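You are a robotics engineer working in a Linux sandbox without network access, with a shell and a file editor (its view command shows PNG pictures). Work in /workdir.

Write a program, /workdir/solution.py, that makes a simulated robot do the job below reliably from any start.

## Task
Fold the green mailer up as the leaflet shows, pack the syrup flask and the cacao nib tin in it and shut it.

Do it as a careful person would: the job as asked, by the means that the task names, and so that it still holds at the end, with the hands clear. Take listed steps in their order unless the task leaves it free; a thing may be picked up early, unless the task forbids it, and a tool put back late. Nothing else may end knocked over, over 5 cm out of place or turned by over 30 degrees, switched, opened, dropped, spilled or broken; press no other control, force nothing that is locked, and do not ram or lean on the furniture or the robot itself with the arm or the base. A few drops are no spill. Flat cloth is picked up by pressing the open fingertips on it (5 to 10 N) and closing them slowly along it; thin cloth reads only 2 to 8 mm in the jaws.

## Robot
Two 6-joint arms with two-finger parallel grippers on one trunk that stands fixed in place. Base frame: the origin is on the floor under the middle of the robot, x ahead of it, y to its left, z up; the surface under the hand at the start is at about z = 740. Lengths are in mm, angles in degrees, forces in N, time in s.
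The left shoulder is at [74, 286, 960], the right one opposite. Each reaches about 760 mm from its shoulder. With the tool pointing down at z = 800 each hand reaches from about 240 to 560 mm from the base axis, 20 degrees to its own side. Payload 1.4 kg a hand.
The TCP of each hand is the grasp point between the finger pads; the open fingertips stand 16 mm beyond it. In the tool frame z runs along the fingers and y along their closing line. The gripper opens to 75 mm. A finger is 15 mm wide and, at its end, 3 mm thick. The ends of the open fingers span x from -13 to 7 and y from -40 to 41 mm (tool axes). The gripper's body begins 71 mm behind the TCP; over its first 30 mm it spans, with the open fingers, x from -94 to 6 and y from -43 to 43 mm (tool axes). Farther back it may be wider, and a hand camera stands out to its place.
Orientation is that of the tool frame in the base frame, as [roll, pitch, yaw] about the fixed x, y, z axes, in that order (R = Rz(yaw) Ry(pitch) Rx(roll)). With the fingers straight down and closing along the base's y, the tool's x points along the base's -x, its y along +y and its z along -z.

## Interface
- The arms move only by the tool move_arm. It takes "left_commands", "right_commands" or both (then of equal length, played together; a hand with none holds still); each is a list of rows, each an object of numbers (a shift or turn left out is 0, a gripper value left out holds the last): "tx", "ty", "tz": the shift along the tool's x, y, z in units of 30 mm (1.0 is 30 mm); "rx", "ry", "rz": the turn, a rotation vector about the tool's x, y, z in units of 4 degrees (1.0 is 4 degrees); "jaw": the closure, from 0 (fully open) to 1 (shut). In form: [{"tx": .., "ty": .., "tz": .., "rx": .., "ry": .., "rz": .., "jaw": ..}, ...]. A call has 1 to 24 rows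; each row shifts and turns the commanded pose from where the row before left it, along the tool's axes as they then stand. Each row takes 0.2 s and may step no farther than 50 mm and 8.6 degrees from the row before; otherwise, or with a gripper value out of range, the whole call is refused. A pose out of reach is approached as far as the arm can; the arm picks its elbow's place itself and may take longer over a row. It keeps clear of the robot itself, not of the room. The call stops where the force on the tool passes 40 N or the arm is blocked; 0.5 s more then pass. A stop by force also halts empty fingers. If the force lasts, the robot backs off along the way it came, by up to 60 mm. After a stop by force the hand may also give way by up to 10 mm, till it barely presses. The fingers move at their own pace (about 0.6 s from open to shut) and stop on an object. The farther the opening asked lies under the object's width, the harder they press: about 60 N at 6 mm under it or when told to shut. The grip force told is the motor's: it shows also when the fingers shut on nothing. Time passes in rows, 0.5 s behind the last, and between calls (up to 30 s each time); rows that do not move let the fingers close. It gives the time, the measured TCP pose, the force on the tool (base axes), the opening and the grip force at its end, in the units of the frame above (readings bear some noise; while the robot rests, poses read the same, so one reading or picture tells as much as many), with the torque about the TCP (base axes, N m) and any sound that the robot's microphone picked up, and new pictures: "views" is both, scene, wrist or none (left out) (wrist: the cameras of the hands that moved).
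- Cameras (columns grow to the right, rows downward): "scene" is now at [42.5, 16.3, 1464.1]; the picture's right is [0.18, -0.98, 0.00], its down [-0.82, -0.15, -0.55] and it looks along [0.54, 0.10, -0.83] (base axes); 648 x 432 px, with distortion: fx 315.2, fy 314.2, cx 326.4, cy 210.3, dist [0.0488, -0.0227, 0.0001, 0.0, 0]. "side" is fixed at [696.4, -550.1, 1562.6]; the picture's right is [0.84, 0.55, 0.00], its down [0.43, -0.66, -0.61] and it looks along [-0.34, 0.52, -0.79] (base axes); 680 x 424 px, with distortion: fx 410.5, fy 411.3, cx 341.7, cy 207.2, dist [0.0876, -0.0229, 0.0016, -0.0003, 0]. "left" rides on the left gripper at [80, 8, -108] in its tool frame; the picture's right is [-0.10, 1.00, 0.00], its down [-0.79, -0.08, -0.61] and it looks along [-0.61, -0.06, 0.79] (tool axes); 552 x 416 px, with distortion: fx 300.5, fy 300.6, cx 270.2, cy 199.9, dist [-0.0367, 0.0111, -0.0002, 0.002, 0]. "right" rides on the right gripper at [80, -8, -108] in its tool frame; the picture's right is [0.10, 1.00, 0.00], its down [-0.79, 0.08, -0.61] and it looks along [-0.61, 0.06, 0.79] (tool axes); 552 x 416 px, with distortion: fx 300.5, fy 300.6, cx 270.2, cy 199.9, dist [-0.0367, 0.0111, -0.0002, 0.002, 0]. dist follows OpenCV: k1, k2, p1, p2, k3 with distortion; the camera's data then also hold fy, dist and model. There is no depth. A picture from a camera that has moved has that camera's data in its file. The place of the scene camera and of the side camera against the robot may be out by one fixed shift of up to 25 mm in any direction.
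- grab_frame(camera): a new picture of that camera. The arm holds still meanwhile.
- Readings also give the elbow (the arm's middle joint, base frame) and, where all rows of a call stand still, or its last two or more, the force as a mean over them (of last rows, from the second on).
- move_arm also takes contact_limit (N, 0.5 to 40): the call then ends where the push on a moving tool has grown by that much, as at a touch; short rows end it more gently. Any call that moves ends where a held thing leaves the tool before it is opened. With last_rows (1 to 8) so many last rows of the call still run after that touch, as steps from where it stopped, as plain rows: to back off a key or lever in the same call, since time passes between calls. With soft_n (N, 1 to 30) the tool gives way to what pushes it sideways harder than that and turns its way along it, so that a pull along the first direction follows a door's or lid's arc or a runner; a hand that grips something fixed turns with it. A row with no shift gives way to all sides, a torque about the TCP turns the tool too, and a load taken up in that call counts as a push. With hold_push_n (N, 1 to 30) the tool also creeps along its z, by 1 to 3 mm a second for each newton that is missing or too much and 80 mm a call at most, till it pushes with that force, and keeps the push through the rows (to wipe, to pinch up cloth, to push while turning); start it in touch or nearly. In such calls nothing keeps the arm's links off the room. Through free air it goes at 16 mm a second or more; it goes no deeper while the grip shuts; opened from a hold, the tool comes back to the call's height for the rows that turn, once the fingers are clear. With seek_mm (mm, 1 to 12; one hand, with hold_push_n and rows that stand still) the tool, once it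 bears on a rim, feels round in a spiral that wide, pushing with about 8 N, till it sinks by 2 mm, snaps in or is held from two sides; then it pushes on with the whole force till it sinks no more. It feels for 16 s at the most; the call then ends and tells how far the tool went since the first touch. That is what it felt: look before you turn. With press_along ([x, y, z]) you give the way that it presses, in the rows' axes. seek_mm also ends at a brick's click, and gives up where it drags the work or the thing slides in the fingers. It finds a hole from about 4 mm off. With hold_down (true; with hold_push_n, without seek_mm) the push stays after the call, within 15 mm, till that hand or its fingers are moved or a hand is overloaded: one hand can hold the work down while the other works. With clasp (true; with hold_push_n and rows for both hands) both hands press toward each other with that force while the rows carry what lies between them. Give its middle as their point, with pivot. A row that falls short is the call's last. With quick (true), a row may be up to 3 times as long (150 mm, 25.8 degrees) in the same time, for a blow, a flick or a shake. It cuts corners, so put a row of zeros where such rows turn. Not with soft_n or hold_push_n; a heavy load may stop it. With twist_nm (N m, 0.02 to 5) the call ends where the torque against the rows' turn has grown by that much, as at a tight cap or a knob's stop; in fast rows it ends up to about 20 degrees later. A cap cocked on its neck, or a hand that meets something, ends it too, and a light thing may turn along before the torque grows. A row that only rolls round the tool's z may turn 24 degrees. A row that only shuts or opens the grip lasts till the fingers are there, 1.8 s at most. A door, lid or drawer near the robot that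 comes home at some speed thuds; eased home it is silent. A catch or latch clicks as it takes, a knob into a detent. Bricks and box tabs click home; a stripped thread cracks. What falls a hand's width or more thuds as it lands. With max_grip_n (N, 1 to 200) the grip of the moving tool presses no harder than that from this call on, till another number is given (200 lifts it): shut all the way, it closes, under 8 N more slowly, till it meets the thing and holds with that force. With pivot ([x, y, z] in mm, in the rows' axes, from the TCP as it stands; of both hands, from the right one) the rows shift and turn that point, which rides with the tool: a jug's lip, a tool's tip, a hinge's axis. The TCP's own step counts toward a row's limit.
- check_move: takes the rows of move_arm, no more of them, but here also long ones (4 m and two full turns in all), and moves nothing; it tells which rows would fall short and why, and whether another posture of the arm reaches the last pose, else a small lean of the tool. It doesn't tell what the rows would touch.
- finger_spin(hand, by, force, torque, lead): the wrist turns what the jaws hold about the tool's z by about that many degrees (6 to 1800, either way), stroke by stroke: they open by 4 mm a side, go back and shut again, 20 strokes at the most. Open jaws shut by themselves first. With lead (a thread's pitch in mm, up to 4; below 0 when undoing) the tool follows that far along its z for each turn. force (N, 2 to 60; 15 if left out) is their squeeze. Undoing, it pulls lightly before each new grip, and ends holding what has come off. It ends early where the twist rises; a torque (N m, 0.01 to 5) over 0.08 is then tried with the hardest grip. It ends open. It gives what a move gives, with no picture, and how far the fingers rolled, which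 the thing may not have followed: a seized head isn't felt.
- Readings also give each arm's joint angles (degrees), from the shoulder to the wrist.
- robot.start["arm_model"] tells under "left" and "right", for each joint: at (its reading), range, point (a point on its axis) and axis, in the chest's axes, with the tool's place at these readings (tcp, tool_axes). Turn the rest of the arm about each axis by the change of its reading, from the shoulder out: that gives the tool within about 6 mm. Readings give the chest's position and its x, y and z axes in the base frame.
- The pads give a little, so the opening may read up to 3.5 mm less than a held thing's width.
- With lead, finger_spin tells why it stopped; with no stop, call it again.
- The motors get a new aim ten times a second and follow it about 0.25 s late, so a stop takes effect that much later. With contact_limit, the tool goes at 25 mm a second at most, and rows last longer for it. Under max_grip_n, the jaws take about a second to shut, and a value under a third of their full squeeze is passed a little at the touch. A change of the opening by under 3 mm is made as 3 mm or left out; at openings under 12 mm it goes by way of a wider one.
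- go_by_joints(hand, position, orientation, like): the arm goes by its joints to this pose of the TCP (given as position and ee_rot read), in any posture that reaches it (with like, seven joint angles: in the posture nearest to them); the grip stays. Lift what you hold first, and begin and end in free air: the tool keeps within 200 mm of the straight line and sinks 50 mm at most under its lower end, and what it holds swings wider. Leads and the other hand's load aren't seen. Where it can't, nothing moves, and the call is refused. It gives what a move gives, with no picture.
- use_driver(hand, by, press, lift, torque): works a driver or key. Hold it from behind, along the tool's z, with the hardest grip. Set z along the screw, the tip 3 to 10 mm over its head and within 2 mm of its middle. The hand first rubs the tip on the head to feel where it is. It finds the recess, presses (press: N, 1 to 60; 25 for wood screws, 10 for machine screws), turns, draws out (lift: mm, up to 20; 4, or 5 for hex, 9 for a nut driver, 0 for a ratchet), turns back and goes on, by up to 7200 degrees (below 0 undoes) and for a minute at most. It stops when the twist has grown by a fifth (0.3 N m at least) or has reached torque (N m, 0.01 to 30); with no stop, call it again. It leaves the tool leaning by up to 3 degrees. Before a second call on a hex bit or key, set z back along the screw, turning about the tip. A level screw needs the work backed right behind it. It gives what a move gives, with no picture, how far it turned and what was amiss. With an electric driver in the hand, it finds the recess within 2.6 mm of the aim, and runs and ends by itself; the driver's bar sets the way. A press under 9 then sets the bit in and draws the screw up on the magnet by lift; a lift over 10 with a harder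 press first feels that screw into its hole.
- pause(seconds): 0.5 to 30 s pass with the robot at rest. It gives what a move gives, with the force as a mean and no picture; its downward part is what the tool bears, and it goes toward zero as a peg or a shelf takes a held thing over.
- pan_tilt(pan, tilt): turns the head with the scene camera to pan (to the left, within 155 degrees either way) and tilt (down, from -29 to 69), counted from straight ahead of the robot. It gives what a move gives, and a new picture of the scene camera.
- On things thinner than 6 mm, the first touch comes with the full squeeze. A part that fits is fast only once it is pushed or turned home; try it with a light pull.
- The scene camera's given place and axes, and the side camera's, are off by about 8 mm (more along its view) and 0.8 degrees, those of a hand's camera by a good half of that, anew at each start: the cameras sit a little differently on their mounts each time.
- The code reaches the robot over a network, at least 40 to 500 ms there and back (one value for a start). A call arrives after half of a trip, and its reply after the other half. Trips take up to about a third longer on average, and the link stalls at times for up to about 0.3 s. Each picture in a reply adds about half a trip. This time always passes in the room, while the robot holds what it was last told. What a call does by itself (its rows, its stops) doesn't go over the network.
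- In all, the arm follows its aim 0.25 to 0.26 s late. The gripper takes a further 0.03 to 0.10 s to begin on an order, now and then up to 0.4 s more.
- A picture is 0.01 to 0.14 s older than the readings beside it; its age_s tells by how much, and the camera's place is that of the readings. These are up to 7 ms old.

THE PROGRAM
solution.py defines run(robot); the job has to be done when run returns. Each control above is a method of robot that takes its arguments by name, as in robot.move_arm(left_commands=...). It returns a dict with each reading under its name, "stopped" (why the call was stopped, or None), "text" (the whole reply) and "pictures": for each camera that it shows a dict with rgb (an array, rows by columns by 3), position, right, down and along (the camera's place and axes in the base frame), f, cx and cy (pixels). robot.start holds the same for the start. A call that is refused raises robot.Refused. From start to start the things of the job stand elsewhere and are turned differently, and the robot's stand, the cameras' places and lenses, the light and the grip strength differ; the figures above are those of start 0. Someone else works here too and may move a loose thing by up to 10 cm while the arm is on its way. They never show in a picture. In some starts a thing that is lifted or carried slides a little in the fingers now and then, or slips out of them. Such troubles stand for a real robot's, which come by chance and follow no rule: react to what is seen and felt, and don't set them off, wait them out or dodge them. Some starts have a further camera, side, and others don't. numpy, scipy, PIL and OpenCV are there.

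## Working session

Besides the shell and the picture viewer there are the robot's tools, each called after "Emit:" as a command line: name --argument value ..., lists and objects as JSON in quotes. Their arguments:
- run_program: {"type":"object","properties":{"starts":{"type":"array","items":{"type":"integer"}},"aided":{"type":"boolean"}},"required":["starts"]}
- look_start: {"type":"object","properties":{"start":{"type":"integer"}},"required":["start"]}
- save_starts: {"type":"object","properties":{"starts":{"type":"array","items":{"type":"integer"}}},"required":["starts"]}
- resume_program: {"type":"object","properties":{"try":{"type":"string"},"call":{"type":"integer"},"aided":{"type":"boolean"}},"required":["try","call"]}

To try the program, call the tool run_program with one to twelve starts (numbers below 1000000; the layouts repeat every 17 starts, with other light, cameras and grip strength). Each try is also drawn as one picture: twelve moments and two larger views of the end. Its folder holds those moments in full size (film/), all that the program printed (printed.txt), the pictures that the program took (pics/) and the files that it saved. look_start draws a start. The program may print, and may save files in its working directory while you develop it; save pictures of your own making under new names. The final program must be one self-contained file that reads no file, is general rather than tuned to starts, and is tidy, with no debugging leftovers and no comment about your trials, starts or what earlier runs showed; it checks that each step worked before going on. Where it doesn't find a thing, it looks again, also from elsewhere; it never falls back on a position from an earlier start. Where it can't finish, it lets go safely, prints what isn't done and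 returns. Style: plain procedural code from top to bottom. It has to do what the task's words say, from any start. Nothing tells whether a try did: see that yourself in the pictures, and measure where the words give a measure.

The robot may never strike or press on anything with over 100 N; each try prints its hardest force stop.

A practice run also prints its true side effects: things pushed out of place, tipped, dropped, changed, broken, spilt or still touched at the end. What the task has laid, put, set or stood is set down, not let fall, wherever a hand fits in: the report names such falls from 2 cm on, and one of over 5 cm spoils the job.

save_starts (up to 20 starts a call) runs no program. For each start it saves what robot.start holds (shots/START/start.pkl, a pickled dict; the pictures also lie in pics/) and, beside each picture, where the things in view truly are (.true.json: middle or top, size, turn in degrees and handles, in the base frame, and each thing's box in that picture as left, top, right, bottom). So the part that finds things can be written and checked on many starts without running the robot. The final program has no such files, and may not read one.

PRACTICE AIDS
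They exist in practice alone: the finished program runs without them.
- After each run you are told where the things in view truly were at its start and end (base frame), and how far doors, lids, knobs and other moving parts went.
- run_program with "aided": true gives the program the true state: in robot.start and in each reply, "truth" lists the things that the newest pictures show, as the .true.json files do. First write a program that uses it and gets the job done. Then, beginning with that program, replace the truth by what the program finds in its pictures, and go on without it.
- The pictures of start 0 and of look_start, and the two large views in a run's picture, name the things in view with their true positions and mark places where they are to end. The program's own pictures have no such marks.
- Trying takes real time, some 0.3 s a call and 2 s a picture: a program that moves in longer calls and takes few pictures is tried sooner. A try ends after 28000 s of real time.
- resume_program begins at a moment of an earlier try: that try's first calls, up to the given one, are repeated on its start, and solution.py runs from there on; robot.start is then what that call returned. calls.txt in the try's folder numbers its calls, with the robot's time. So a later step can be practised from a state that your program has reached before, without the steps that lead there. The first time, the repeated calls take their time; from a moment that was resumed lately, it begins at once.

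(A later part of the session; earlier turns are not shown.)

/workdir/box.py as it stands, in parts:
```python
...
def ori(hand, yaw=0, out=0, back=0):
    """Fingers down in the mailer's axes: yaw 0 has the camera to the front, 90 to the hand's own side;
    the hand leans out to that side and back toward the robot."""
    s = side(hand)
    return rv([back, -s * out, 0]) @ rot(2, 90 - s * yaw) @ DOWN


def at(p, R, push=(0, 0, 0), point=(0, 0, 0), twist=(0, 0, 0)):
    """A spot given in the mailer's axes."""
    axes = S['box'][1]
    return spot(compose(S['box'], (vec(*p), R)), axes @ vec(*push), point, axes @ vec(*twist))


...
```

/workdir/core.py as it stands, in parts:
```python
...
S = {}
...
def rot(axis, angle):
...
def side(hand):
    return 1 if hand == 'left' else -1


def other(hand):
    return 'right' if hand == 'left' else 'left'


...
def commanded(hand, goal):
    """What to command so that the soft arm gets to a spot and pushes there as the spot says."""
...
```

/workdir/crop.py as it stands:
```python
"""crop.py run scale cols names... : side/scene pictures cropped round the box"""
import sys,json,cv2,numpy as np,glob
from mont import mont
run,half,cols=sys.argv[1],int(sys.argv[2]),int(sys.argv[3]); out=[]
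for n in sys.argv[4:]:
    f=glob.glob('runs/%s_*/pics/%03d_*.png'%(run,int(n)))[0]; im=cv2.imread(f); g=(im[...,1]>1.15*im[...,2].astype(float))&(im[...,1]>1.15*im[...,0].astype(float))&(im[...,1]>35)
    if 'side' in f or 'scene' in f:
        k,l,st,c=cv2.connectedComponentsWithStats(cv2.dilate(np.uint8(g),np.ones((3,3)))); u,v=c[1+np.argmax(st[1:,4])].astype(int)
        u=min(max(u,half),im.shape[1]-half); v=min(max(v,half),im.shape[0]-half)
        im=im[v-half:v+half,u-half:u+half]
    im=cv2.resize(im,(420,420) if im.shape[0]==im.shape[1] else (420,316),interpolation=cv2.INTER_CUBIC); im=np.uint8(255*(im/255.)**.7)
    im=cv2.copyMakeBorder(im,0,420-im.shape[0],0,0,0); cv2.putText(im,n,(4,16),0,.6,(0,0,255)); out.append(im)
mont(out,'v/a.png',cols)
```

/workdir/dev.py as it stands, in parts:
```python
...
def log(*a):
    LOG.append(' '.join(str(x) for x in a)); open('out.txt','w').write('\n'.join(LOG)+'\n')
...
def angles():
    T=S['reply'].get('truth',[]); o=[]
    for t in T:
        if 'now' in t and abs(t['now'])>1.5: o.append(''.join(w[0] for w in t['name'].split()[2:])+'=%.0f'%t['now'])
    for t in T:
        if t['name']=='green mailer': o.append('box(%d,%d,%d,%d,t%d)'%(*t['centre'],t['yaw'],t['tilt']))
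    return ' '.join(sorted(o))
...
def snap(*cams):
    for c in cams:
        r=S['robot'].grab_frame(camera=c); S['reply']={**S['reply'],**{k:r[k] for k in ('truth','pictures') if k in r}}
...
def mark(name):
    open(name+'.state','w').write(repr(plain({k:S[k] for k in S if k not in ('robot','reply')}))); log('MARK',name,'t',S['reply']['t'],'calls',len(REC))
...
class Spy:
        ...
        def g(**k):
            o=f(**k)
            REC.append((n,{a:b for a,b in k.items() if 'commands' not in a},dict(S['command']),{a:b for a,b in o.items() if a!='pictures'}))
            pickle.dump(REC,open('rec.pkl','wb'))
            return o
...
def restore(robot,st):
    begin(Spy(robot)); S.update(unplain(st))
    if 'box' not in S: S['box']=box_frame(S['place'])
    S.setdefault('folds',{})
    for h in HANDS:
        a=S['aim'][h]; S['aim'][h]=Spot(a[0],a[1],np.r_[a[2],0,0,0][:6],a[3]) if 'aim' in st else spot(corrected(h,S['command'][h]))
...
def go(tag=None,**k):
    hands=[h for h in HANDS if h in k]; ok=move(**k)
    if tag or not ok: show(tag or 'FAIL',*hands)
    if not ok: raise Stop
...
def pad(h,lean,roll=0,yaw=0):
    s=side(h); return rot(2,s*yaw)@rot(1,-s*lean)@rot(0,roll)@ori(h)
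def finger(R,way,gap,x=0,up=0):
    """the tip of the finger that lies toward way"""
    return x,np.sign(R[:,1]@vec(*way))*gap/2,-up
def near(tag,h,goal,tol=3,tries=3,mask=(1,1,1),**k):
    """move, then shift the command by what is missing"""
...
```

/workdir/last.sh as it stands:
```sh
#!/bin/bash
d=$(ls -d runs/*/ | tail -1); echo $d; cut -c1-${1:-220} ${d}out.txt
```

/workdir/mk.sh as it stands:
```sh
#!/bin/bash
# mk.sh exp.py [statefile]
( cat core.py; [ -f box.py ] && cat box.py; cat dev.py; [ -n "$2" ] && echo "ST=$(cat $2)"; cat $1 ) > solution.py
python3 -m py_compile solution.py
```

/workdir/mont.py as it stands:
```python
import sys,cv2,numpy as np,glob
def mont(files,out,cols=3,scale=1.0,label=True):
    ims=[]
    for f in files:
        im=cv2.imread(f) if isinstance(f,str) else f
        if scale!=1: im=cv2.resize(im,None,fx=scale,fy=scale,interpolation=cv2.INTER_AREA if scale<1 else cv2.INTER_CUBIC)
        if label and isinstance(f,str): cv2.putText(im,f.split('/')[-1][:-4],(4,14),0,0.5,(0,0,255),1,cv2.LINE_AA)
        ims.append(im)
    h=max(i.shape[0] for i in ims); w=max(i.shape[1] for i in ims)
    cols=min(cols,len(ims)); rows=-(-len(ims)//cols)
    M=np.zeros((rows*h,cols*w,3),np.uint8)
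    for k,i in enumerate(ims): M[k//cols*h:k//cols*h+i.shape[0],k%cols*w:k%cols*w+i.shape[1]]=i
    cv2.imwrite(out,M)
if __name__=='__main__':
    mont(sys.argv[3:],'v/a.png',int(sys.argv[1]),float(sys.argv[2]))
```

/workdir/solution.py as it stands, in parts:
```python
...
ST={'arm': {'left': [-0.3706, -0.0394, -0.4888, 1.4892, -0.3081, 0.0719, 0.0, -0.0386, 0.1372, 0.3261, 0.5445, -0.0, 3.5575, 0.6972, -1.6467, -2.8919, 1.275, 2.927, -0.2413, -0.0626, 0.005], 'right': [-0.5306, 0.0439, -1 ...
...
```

Emit:
resume_program --try "runs/032_start1" --call 99 --aided true

```text
start 1: the program ran to its end; ended at 227 s after 37 calls; force stops 0; side effects: kit box is still touched; kit box right side is still touched; kit box right inner is still touched; picture: runs/034_start1/film.png
truly, at the start (base frame, mm): green mailer middle [377.0, 31.0, 741.0], turned -87.0 degrees; syrup flask middle [363.0, 335.0, 751.0], turned 62.0 degrees; green mailer inside top [381.0, 31.0, 743.0], turned -87.0 degrees; cacao nib tin middle [369.0, -333.0, 750.0], turned 85.0 degrees; green mailer left outer wall middle [370.0, 159.0, 741.0], turned to -0.0 degrees (shut 90.0, open 0.0); green mailer left wall top middle [368.0, 197.0, 741.0], turned to 0.0 degrees (shut 90.0, open 0.0); green mailer right front ear middle [294.0, -89.0, 741.0], turned to -0.0 degrees (shut 90.0, open 0.0); green mailer left inner wall middle [366.0, 234.0, 741.0], turned to 0.0 degrees (shut 90.0, open 0.0); green mailer right outer wall middle [384.0, -97.0, 741.0], turned to -0.0 degrees (shut 90.0, open 0.0); green mailer right wall top middle [386.0, -134.0, 741.0], turned to 0.0 degrees (shut 90.0, open 0.0); green mailer left front ear middle [281.0, 141.0, 741.0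], turned to -0.0 degrees (shut 90.0, open 0.0); green mailer right inner wall middle [388.0, -172.0, 741.0], turned to 0.0 degrees (shut 90.0, open 0.0); green mailer left back ear middle [460.0, 151.0, 741.0], turned to 0.0 degrees (shut 90.0, open 0.0); green mailer front wall middle [287.0, 26.0, 741.0], turned to 0.0 degrees (shut 90.0, open 0.0); green mailer right back ear middle [473.0, -79.0, 741.0], turned to 0.0 degrees (shut 90.0, open 0.0); green mailer back wall middle [468.0, 36.0, 741.0], turned to -0.0 degrees (shut 90.0, open 0.0)
truly, at the end (base frame, mm): green mailer middle [359.0, 10.0, 741.0], turned -89.0 degrees; syrup flask middle [363.0, 335.0, 751.0], turned 62.0 degrees; green mailer inside top [363.0, 10.0, 743.0], turned -89.0 degrees; cacao nib tin middle [369.0, -333.0, 750.0], turned 85.0 degrees; green mailer right inner wall middle [360.0, -65.0, 785.0], turned to 115.7 degrees (shut 90.0, open 0.0); green mailer right wall top middle [360.0, -81.0, 813.0], turned to 40.4 degrees (shut 90.0, open 0.0); green mailer right outer wall middle [360.0, -84.0, 776.0], turned to 90.1 degrees (shut 90.0, open 0.0); green mailer right front ear middle [310.0, -81.0, 783.0], turned to 90.2 degrees (shut 90.0, open 0.0); green mailer right back ear middle [423.0, -79.0, 783.0], turned to 90.3 degrees (shut 90.0, open 0.0); green mailer left outer wall middle [357.0, 138.0, 742.0], turned to 0.2 degrees (shut 90.0, open 0.0); green mailer front wall middle [286.0, 9.0, 772.0], turned to 62.1 degrees (shut 90.0, open 0.0); green mailer left front ear middle [289.0, 123.0, 773.0], turned to 10.8 degrees (shut 90.0, open 0.0); green mailer back wall middle [440.0, 11.0, 765.0], turned to 43.2 degrees (shut 90.0, open 0.0); green mailer left back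 ear middle [435.0, 125.0, 767.0], turned to 9.2 degrees (shut 90.0, open 0.0); green mailer left wall top middle [357.0, 176.0, 742.0], turned to 0.6 degrees (shut 90.0, open 0.0); green mailer right lid wing middle [507.0, -96.0, 826.0], turned to -0.2 degrees (shut 90.0, open 0.0)
truly, parts that move: green mailer left outer wall turns from 90 (shut) to 0 (open) degrees: -0 at the start, -0.8 to 0.3 on the way, 0.2 at the end; green mailer left wall top turns from 90 (shut) to 0 (open) degrees: 0 at the start, 0 to 0.9 on the way, 0.6 at the end; green mailer right front ear turns from 90 (shut) to 0 (open) degrees: -0 at the start, -1.1 to 152.4 on the way, 90.2 at the end; green mailer left inner wall turns from 90 (shut) to 0 (open) degrees: 0 at the start, 0 to 1 on the way, 0.7 at the end; green mailer right outer wall turns from 90 (shut) to 0 (open) degrees: -0 at the start, -0.5 to 125.2 on the way, 90.1 at the end; green mailer right wall top turns from 90 (shut) to 0 (open) degrees: 0 at the start, 0 to 109.3 on the way, 40.4 at the end; green mailer left front ear turns from 90 (shut) to 0 (open) degrees: -0 at the start, -1.4 to 27.7 on the way, 10.8 at the end; green mailer right inner wall turns from 90 (shut) to 0 (open) degrees: 0 at the start, 0 to 115.7 on the way, 115.7 at the end
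```

```bash
cd /workdir && ./last.sh 260;  ls $(ls -d runs/*/ | tail -1)pics | grep png | tr '\n' ' '
```

```text
runs/034_start1/
free t 186.9 | r [175.2   0.6  98.8] lag [-0.2 -0.6  1.2] F [-0.1 -1.8 -0.2] o 58 | box(358,10,741,-89,t0) bw=44 fw=55 lbe=9 lfe=11 rbe=76 rfe=85 riw=3 row=65 rwt=63
rest t 186.9 | r [175.2   0.6  98.8] lag [-0.2 -0.6  1.2] F [-0.1 -1.8 -0.2] o 58 | box(358,10,741,-89,t0) bw=44 fw=55 lbe=9 lfe=11 rbe=76 rfe=85 riw=3 row=65 rwt=63
w1 t 189.4 | r [116.7   0.1  66.4] lag [ 3.3 -0.1 -2.4] F [-0.5  1.4  0.7] o 58 | box(358,10,741,-89,t0) bw=44 fw=55 lbe=9 lfe=11 rbe=76 rfe=85 riw=3 row=72 rwt=70
w2 t 192.8 r [95.2  2.3 53. ] bias [ 6.6  0.  -4.8] F [-0.4 -1.   1.8] o58 | box(358,10,741,-89,t0) bw=43 fw=55 lbe=9 lfe=11 rbe=94 rfe=101 riw=5 row=91 rwt=66
w4 t 198.3 r [87.9  4.1 53.8] bias [ 29.4  -0.  -18.7] F [-2.6 -0.1 10.9] o58 | box(358,10,741,-89,t0) bw=43 fw=60 lbe=9 lfe=11 rbe=109 rfe=120 riw=55 row=104 rwt=40
MARK w4 t 198.3 calls 13
w5 t 204.8 r [89.8  5.7 55. ] bias [52.2  0.   0. ] F [-4.  -3.2 14.4] o41 | box(359,10,741,-89,t0) bw=44 fw=56 lbe=9 lfe=11 rbe=93 rfe=97 riw=104 row=93 rwt=8
w6 t 213.3 r [88.7  5.4 47. ] bias [28.9  0.   0. ] F [-6.   0.1 11.7] o31 | box(359,10,741,-89,t0) bw=44 fw=59 lbe=9 lfe=11 rbe=88 rfe=89 riw=109 row=89 rwt=31
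MARK w6 t 213.3 calls 23
w7 t 218.6 r [85.   4.9 43.9] bias [39.3  0.   0. ] F [-8.8 -1.7  6.2] o29 | box(359,10,741,-89,t0) bw=44 fw=60 lbe=9 lfe=11 rbe=89 rfe=90 riw=110 row=89 rwt=34
box(359,10,741,-89,t0) bw=44 fw=60 lbe=9 lfe=11 rbe=90 rfe=90 riw=111 row=89 rwt=35
MARK w7 t 218.6 calls 31
w8 t 226.2 r [88.3  4.1 42.5] bias [29.8  0.   0. ] F [-5.5 -1.2  9.4] o21 | box(359,10,741,-89,t0) bw=43 fw=62 lbe=9 lfe=11 rbe=90 rfe=90 riw=116 row=90 rwt=40
box(359,10,741,-89,t0) bw=43 fw=62 lbe=9 lfe=11 rbe=90 rfe=90 riw=116 row=90 rwt=40
132_left.png 135_side.png 140_side.png 146_side.png 147_left.png 152_side.png 153_left.png 163_side.png 164_scene.png 165_right.png 166_left.png 171_side.png 172_left.png 
```

```bash
cd /workdir && python3 crop.py 034 70 3 146 152 171 147 165 172
```

```text
(no output)
```

View /workdir/v/a.png

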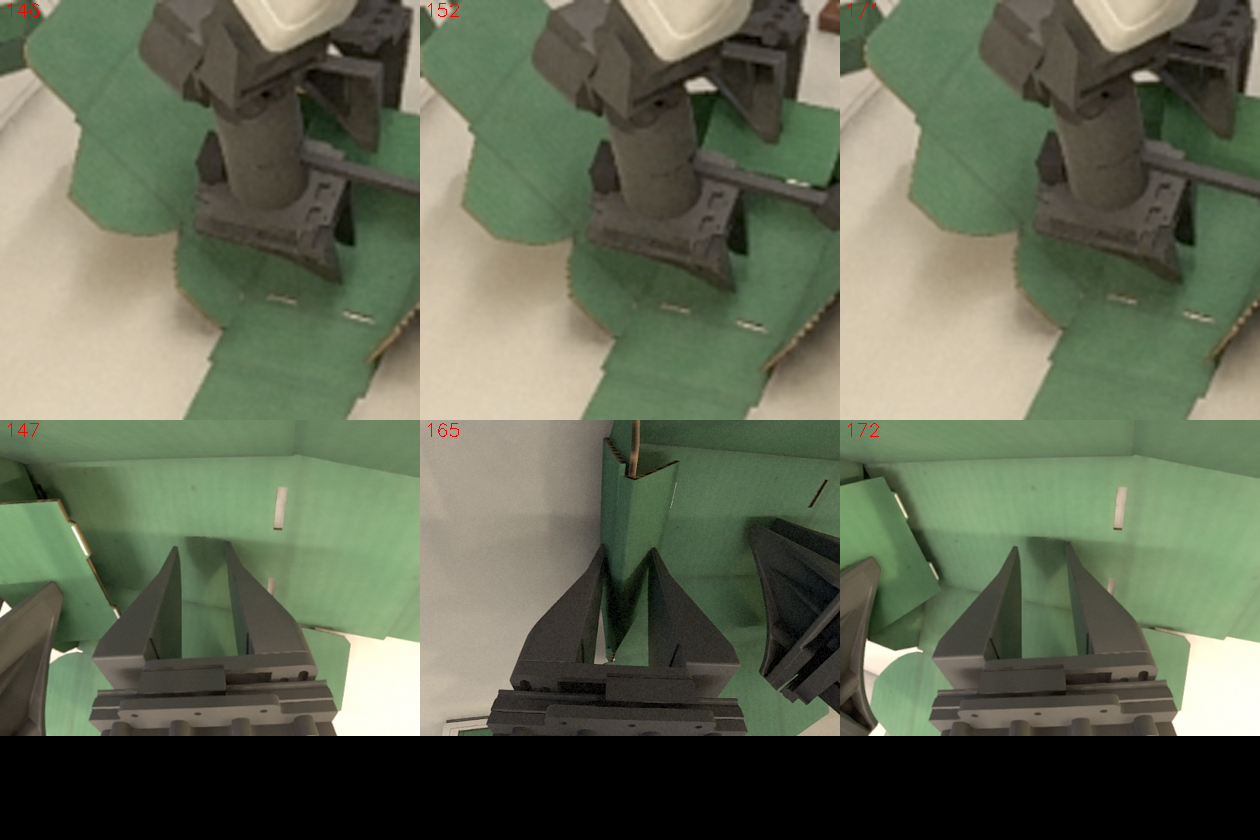

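```bash
cd /workdir
head -104 runs/034_start1/calls.txt | tail -6 | cut -c1-100
cat > e13.py <<'E'
def W(a,lean,x,z,N=0,T=0,gap=58):
    s=-side(a); R=pad(a,lean); return at((s*x,0,z),R,(-s*N,0,-T),finger(R,(s,0,-.5),gap))
def lift_wall(a,t):
    s=-side(a); R=ori(a,90,52,-10*t)
    P=lambda x,y,z,F=0: at((s*x,t*y,z),R,(0,-t*F,0))
    go(gap=0,**{a:[P(200,115,90),P(160,118,45),P(72,118,32)]})
    S['folds']['fw' if t<0 else 'bw']=80
    near('wall',a,P(72,66,38,3),step=12,mask=(0,1,0),tol=3)
    go('left',**{a:[P(72,90,38),P(170,100,60),P(200,100,100)]})
def wrap(a):
    b=other(a); s=-side(a); w='r' if s>0 else 'l'; n=(w+'ow',w+'wt',w+'iw')
    def F(*f): S['folds'].update(zip(n,f))
    F(63,55,3); go('free',gap=58,**{a:[W(a,35,200,110),W(a,35,175,100)]}); snap('side')
    F(80,60,3); go('w1',step=15,**{a:[W(a,35,150,76),W(a,35,120,64,1,.5)]})
    F(90,65,5); near('w2',a,W(a,35,98,52,.5,1),step=12,mask=(1,0,1)); snap('side')
    F(90,80,20); go('w3',step=12,**{a:W(a,15,98,56,-.5,3)})
    F(90,80,20); go('w4',step=12,**{a:W(a,0,98,55,-1,4)}); snap('side',b); mark('w4')
    F(90,80,60); go('w5',step=6,gap=44,gradual=True,**{a:W(a,0,97,35,0,4,44)}); snap('side',b)
    F(90,90,80); go('w6',step=3,gap=22,gradual=True,**{a:W(a,0,96,24,0,2,22)}); mark('w6')
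    go('w7',gap=0,max_grip_n=20,rest=6,**{a:W(a,0,96,22,0,1,10)}); snap('side','scene',a,b); log(angles()); mark('w7')
    go('w8',gap=0,max_grip_n=200,rest=6,**{a:W(a,0,96,22,0,1,10)}); snap('side',b); log(angles())
    go('open',gap=50,rest=3,**{a:W(a,0,96,22,0,0,10)}); snap('side',b); log(angles())
def main(robot):
    restore(robot,ST); S['folds'].update(fw=55,bw=45,lbe=10,lfe=10,row=65,rwt=63,riw=3,rfe=85,rbe=76)
    S['aim']['right']=W('right',35,175,100); S['command']['right']=commanded('right',S['aim']['right'])
    lift_wall('right',1); lift_wall('right',-1); mark('raised')
    wrap('right')
E
./mk.sh e13.py runs/032_start1/w7.state && python3 dry.py | cut -c1-230 | grep -v '\^' | head -30
```

```text
99 184.1 s grab_frame
100 186.9 s move_arm
101 187.2 s grab_frame
102 189.4 s move_arm
103 190.8 s move_arm
104 191.8 s move_arm
1 t4 r 18 | boxr -25.6 f-1.4 rlw 17
2 t6 r 6 | boxl -35.5 j5 tf 5 | boxr -41.4 body rlw 5
    wall t 6.4 r [71.3 69.5 39.3] bias [0. 0. 0.] F [0. 3. 0.] o0 | 
3 t9 r 7 | boxl -35.5 j5 tf 0 | boxr -36.7 body rlw 0
4 t12 r 12 | ik 1 r [ 23   0 173 -33  47 -53] 9 | plate -2.4 body  r 11 | boxl -35.5 j5 tf 1
5 t14 r 6 | ik 7 r [ 38  12 167 -49  58 -38] 0 | plate 8.7 body  r 0 | boxl -35.5 j5 tf 5 | boxr -5.5 f-1.1 fw 5
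    wall t 13.8 r [ 73.4 -69.9  36.2] bias [0. 0. 0.] F [-0. -3.  0.] o0 | 
6 t16 r 7 | ik 7 r [ 18  -1 167 -21  44 -58] 3 | plate 25.0 body  r 4 | boxl -35.5 j5 tf 0 | boxr 5.0 f-1.1 fw 0
    MARK raised t 16.0 calls 6
7 t20 r 15 | plate 34.1 f+1.4  r 0 | boxl -35.5 j5 tf 14
8 t22 r 6 | boxl -35.5 j5 tf 5 | boxr -7.8 f+1.3 rlw 5
9 t23 r 3 | boxl -35.5 j5 tf 2 | boxr -17.0 body rlw 2
    w2 t 23.2 r [97.9  0.3 52.2] bias [0. 0. 0.] F [ 0.5 -0.   1. ] o58 | 
10 t25 r 4 | boxl -35.5 j5 tf 3 | boxr -15.6 body rlw 3
11 t26 r 3 | hands 38.1 j5 j5 2 | boxl -35.5 j5 tf 0 | boxr -32.4 j5 tf 2
    MARK w4 t 26.2 calls 11
12 t28 r 4 | hands 35.9 j5 j5 1 | boxl -35.5 j5 tf 3 | boxr -41.6 j5 tf 3
13 t29 r 4 | hands 39.2 j5 j5 0 | boxl -35.5 j5 tf 3 | boxr -43.9 j5 tf 3
    MARK w6 t 29.4 calls 13
14 t32 r 7 | boxl -35.5 j5 tf 0 | boxr -44.5 j5 tf 0
    
    MARK w7 t 31.6 calls 14
15 t34 r 7 | boxl -35.5 j5 tf 0 | boxr -44.5 j5 tf 0
    
16 t35 r 4 | boxl -35.5 j5 tf 0 | boxr -44.5 j5 tf 0
    
```

```bash
cd /workdir && cat > e13.py <<'E'
def W(a,lean,x,z,N=0,T=0,gap=58):
    s=-side(a); R=rot(0,17)@pad(a,lean); return at((s*x,-14,z),R,(-s*N,0,-T),finger(R,(s,0,-.5),gap))
def lift_wall(a,t):
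    s=-side(a); R=rot(2,s*t*20)@ori(a,90,58 if t>0 else 45,0); y0=112 if t>0 else 98
    P=lambda x,y,z,F=0: at((s*x,t*y,z),R,(0,-t*F,0))
    S['folds']['fw' if t<0 else 'bw']=55 if t<0 else 44
    go(gap=0,**{a:[P(200,y0-20,90),P(160,y0+10,40),P(72,y0,28)]})
    S['folds']['fw' if t<0 else 'bw']=80
    near('wall',a,P(72,68,38,3),step=12,mask=(0,1,0),tol=3)
    S['folds']['fw' if t<0 else 'bw']=70
    go('left',**{a:[P(72,88,36),P(170,100,60),P(200,80,100)]})
def wrap(a):
    b=other(a); s=-side(a); w='r' if s>0 else 'l'; n=(w+'ow',w+'wt',w+'iw')
    def F(*f): S['folds'].update(zip(n,f))
    F(63,55,3); go('free',gap=58,**{a:[W(a,35,200,110),W(a,35,175,100)]}); snap('side')
    F(80,60,3); go('w1',step=15,**{a:[W(a,35,150,76),W(a,35,120,64,1,.5)]})
    F(90,65,5); near('w2',a,W(a,35,98,52,.5,1),step=12,mask=(1,0,1)); snap('side')
    S['folds'].update(fw=88,bw=88)
    F(90,80,20); go('w3',step=12,**{a:W(a,15,98,56,-.5,3)})
    F(90,80,20); go('w4',step=12,**{a:W(a,0,98,55,-1,4)}); snap('side',b); mark('w4')
    F(90,80,60); go('w5',step=6,gap=44,gradual=True,**{a:W(a,0,97,35,0,4,44)}); snap('side',b)
    F(90,90,80); go('w6',step=3,gap=22,gradual=True,**{a:W(a,0,96,24,0,2,22)}); mark('w6')
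    go('w7',gap=0,max_grip_n=20,rest=6,**{a:W(a,0,96,22,0,1,10)}); snap('side','scene',a,b); log(angles()); mark('w7')
    go('w8',gap=0,max_grip_n=200,rest=6,**{a:W(a,0,96,22,0,1,10)}); snap('side',b); log(angles())
    go('open',gap=50,rest=3,**{a:W(a,0,96,22,0,0,10)}); snap('side',b); log(angles())
def main(robot):
    restore(robot,ST); S['folds'].update(fw=55,bw=45,lbe=10,lfe=10,row=65,rwt=63,riw=3,rfe=85,rbe=76)
    R=pad('right',35); S['aim']['right']=at((175,0,100),R,point=finger(R,(1,0,-.5),58)); S['command']['right']=commanded('right',S['aim']['right'])
    Rb=ori('left',90,32); g=S['aim']['left']._replace(push=np.zeros(6))
    go('hold',gap=50,left=[g,g._replace(p=g.p+[0,0,40]),at((-45,-8,40),Rb),at((-35,-8,10),Rb),at((-35,-8,7,),Rb,(0,0,-18))])
    lift_wall('right',1); lift_wall('right',-1); mark('raised')
    wrap('right')
E
./mk.sh e13.py runs/032_start1/w7.state && python3 dry.py 3,6,14 | cut -c1-230 | grep -v '\^' | head -30
```

```text
1 t5 l 21
2 t10 r 22 | ik -9 r [  -1   53   71   83   38 -127] 15 | boxr -30.3 f-1.3 rlw 21
3 t12 r 5 | boxl 10.4 j5 tf 4 | boxr -36.1 body rlw 4
    wall t 12.0 r [71.3 71.  39. ] bias [0. 0. 0.] F [0. 3. 0.] o0 | 
4 t14 r 7 | ik -9 r [  -1   49   76   83   38 -127] 6
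5 t17 r 12 | ik 6 r [ 29   0 168 -28  61 -31] 9 | plate 11.8 body  r 9 | boxr -3.7 f-1.1 fw 11
6 t19 r 5 | plate 24.8 body  r 0 | boxl 5.9 f-1.4 fw 4 | boxr -7.1 f-1.1 fw 4
    wall t 19.2 r [ 73.7 -71.6  36.1] bias [0. 0. 0.] F [-0. -3.  0.] o0 | 
7 t21 r 7 | ik 9 r [ 25  -5 165 -18  59 -34] 3 | plate 20.0 body  r 4
    MARK raised t 21.4 calls 7
8 t24 r 11 | plate 29.5 cam  r 4
9 t26 r 6 | plate 39.7 cam  r 5
10 t28 r 3 | plate 36.7 cam  r 2 | boxr 12.9 f+1.1 riw 2
    w2 t 27.8 r [ 97.8 -13.5  52.3] bias [0. 0. 0.] F [ 0.5 -0.   1. ] o58 | 
11 t29 r 4 | hands 34.8 f-1.3 f+1.2 3 | plate 28.4 cam  r 3 | boxl -17.0 j5 tf 3 | boxr 5.6 f-1.3 rlw 3
12 t31 r 3 | hands 10.5 f-1.4 f+1.3 2 | plate 27.5 cam  r 1 | boxl -17.0 j5 tf 0 | boxr 3.9 f-1.1 row 2
    MARK w4 t 30.8 calls 12
13 t32 r 4 | hands 17.3 f-1.3 f+1.3 0 | plate 28.1 cam  r 0 | boxl -17.0 j5 tf 3 | boxr 1.4 f-1.1 rfe 3
14 t34 r 4 | hands 25.3 f-1.4 body 0 | plate 29.6 cam  r 0 | boxl -17.0 j5 tf 3 | boxr -0.0 f-1.1 rfe 3
    MARK w6 t 34.0 calls 14
15 t36 r 7 | hands 38.8 f-1.4 body 0 | plate 34.0 cam  r 0 | boxl -17.0 j5 tf 0 | boxr -8.7 f+1.2 riw 0
    
    MARK w7 t 36.2 calls 15
16 t38 r 7 | hands 38.8 f-1.4 body 0 | plate 34.0 cam  r 0 | boxl -17.0 j5 tf 0 | boxr -8.7 f+1.2 riw 0
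    
17 t40 r 4 | hands 34.8 f+1.4 f+1.4 0 | plate 35.9 cam  r 0 | boxl -17.0 j5 tf 0 | boxr 1.0 j5 tf 0
    
```

```bash
cd /workdir; ls; wc -l *.py
```

```text
L.py
__pycache__
box.py
cal.pkl
cam.py
core.py
crop.py
dev.py
dry.py
drydir
e1.py
e10.py
e11.py
e12.py
e13.py
e2.py
e3.py
e4.py
e5.py
e6.py
e7.py
e8.py
e9.py
fitk.py
geo.py
last.sh
lib0.py
mk.sh
model.py
mont.py
pics
runs
shots
solution.py
start0
t.py
t2.py
truth.py
v
vis0.py
     1 L.py
    42 box.py
    17 cam.py
   389 core.py
    13 crop.py
    96 dev.py
    55 dry.py
    30 e1.py
    53 e10.py
    13 e11.py
    16 e12.py
    32 e13.py
    23 e2.py
    44 e3.py
    48 e4.py
    53 e5.py
    49 e6.py
    44 e7.py
    30 e8.py
    27 e9.py
    23 fitk.py
    17 geo.py
    85 lib0.py
   109 model.py
    15 mont.py
   560 solution.py
    11 t.py
    49 t2.py
    16 truth.py
    49 vis0.py
  2009 total
```

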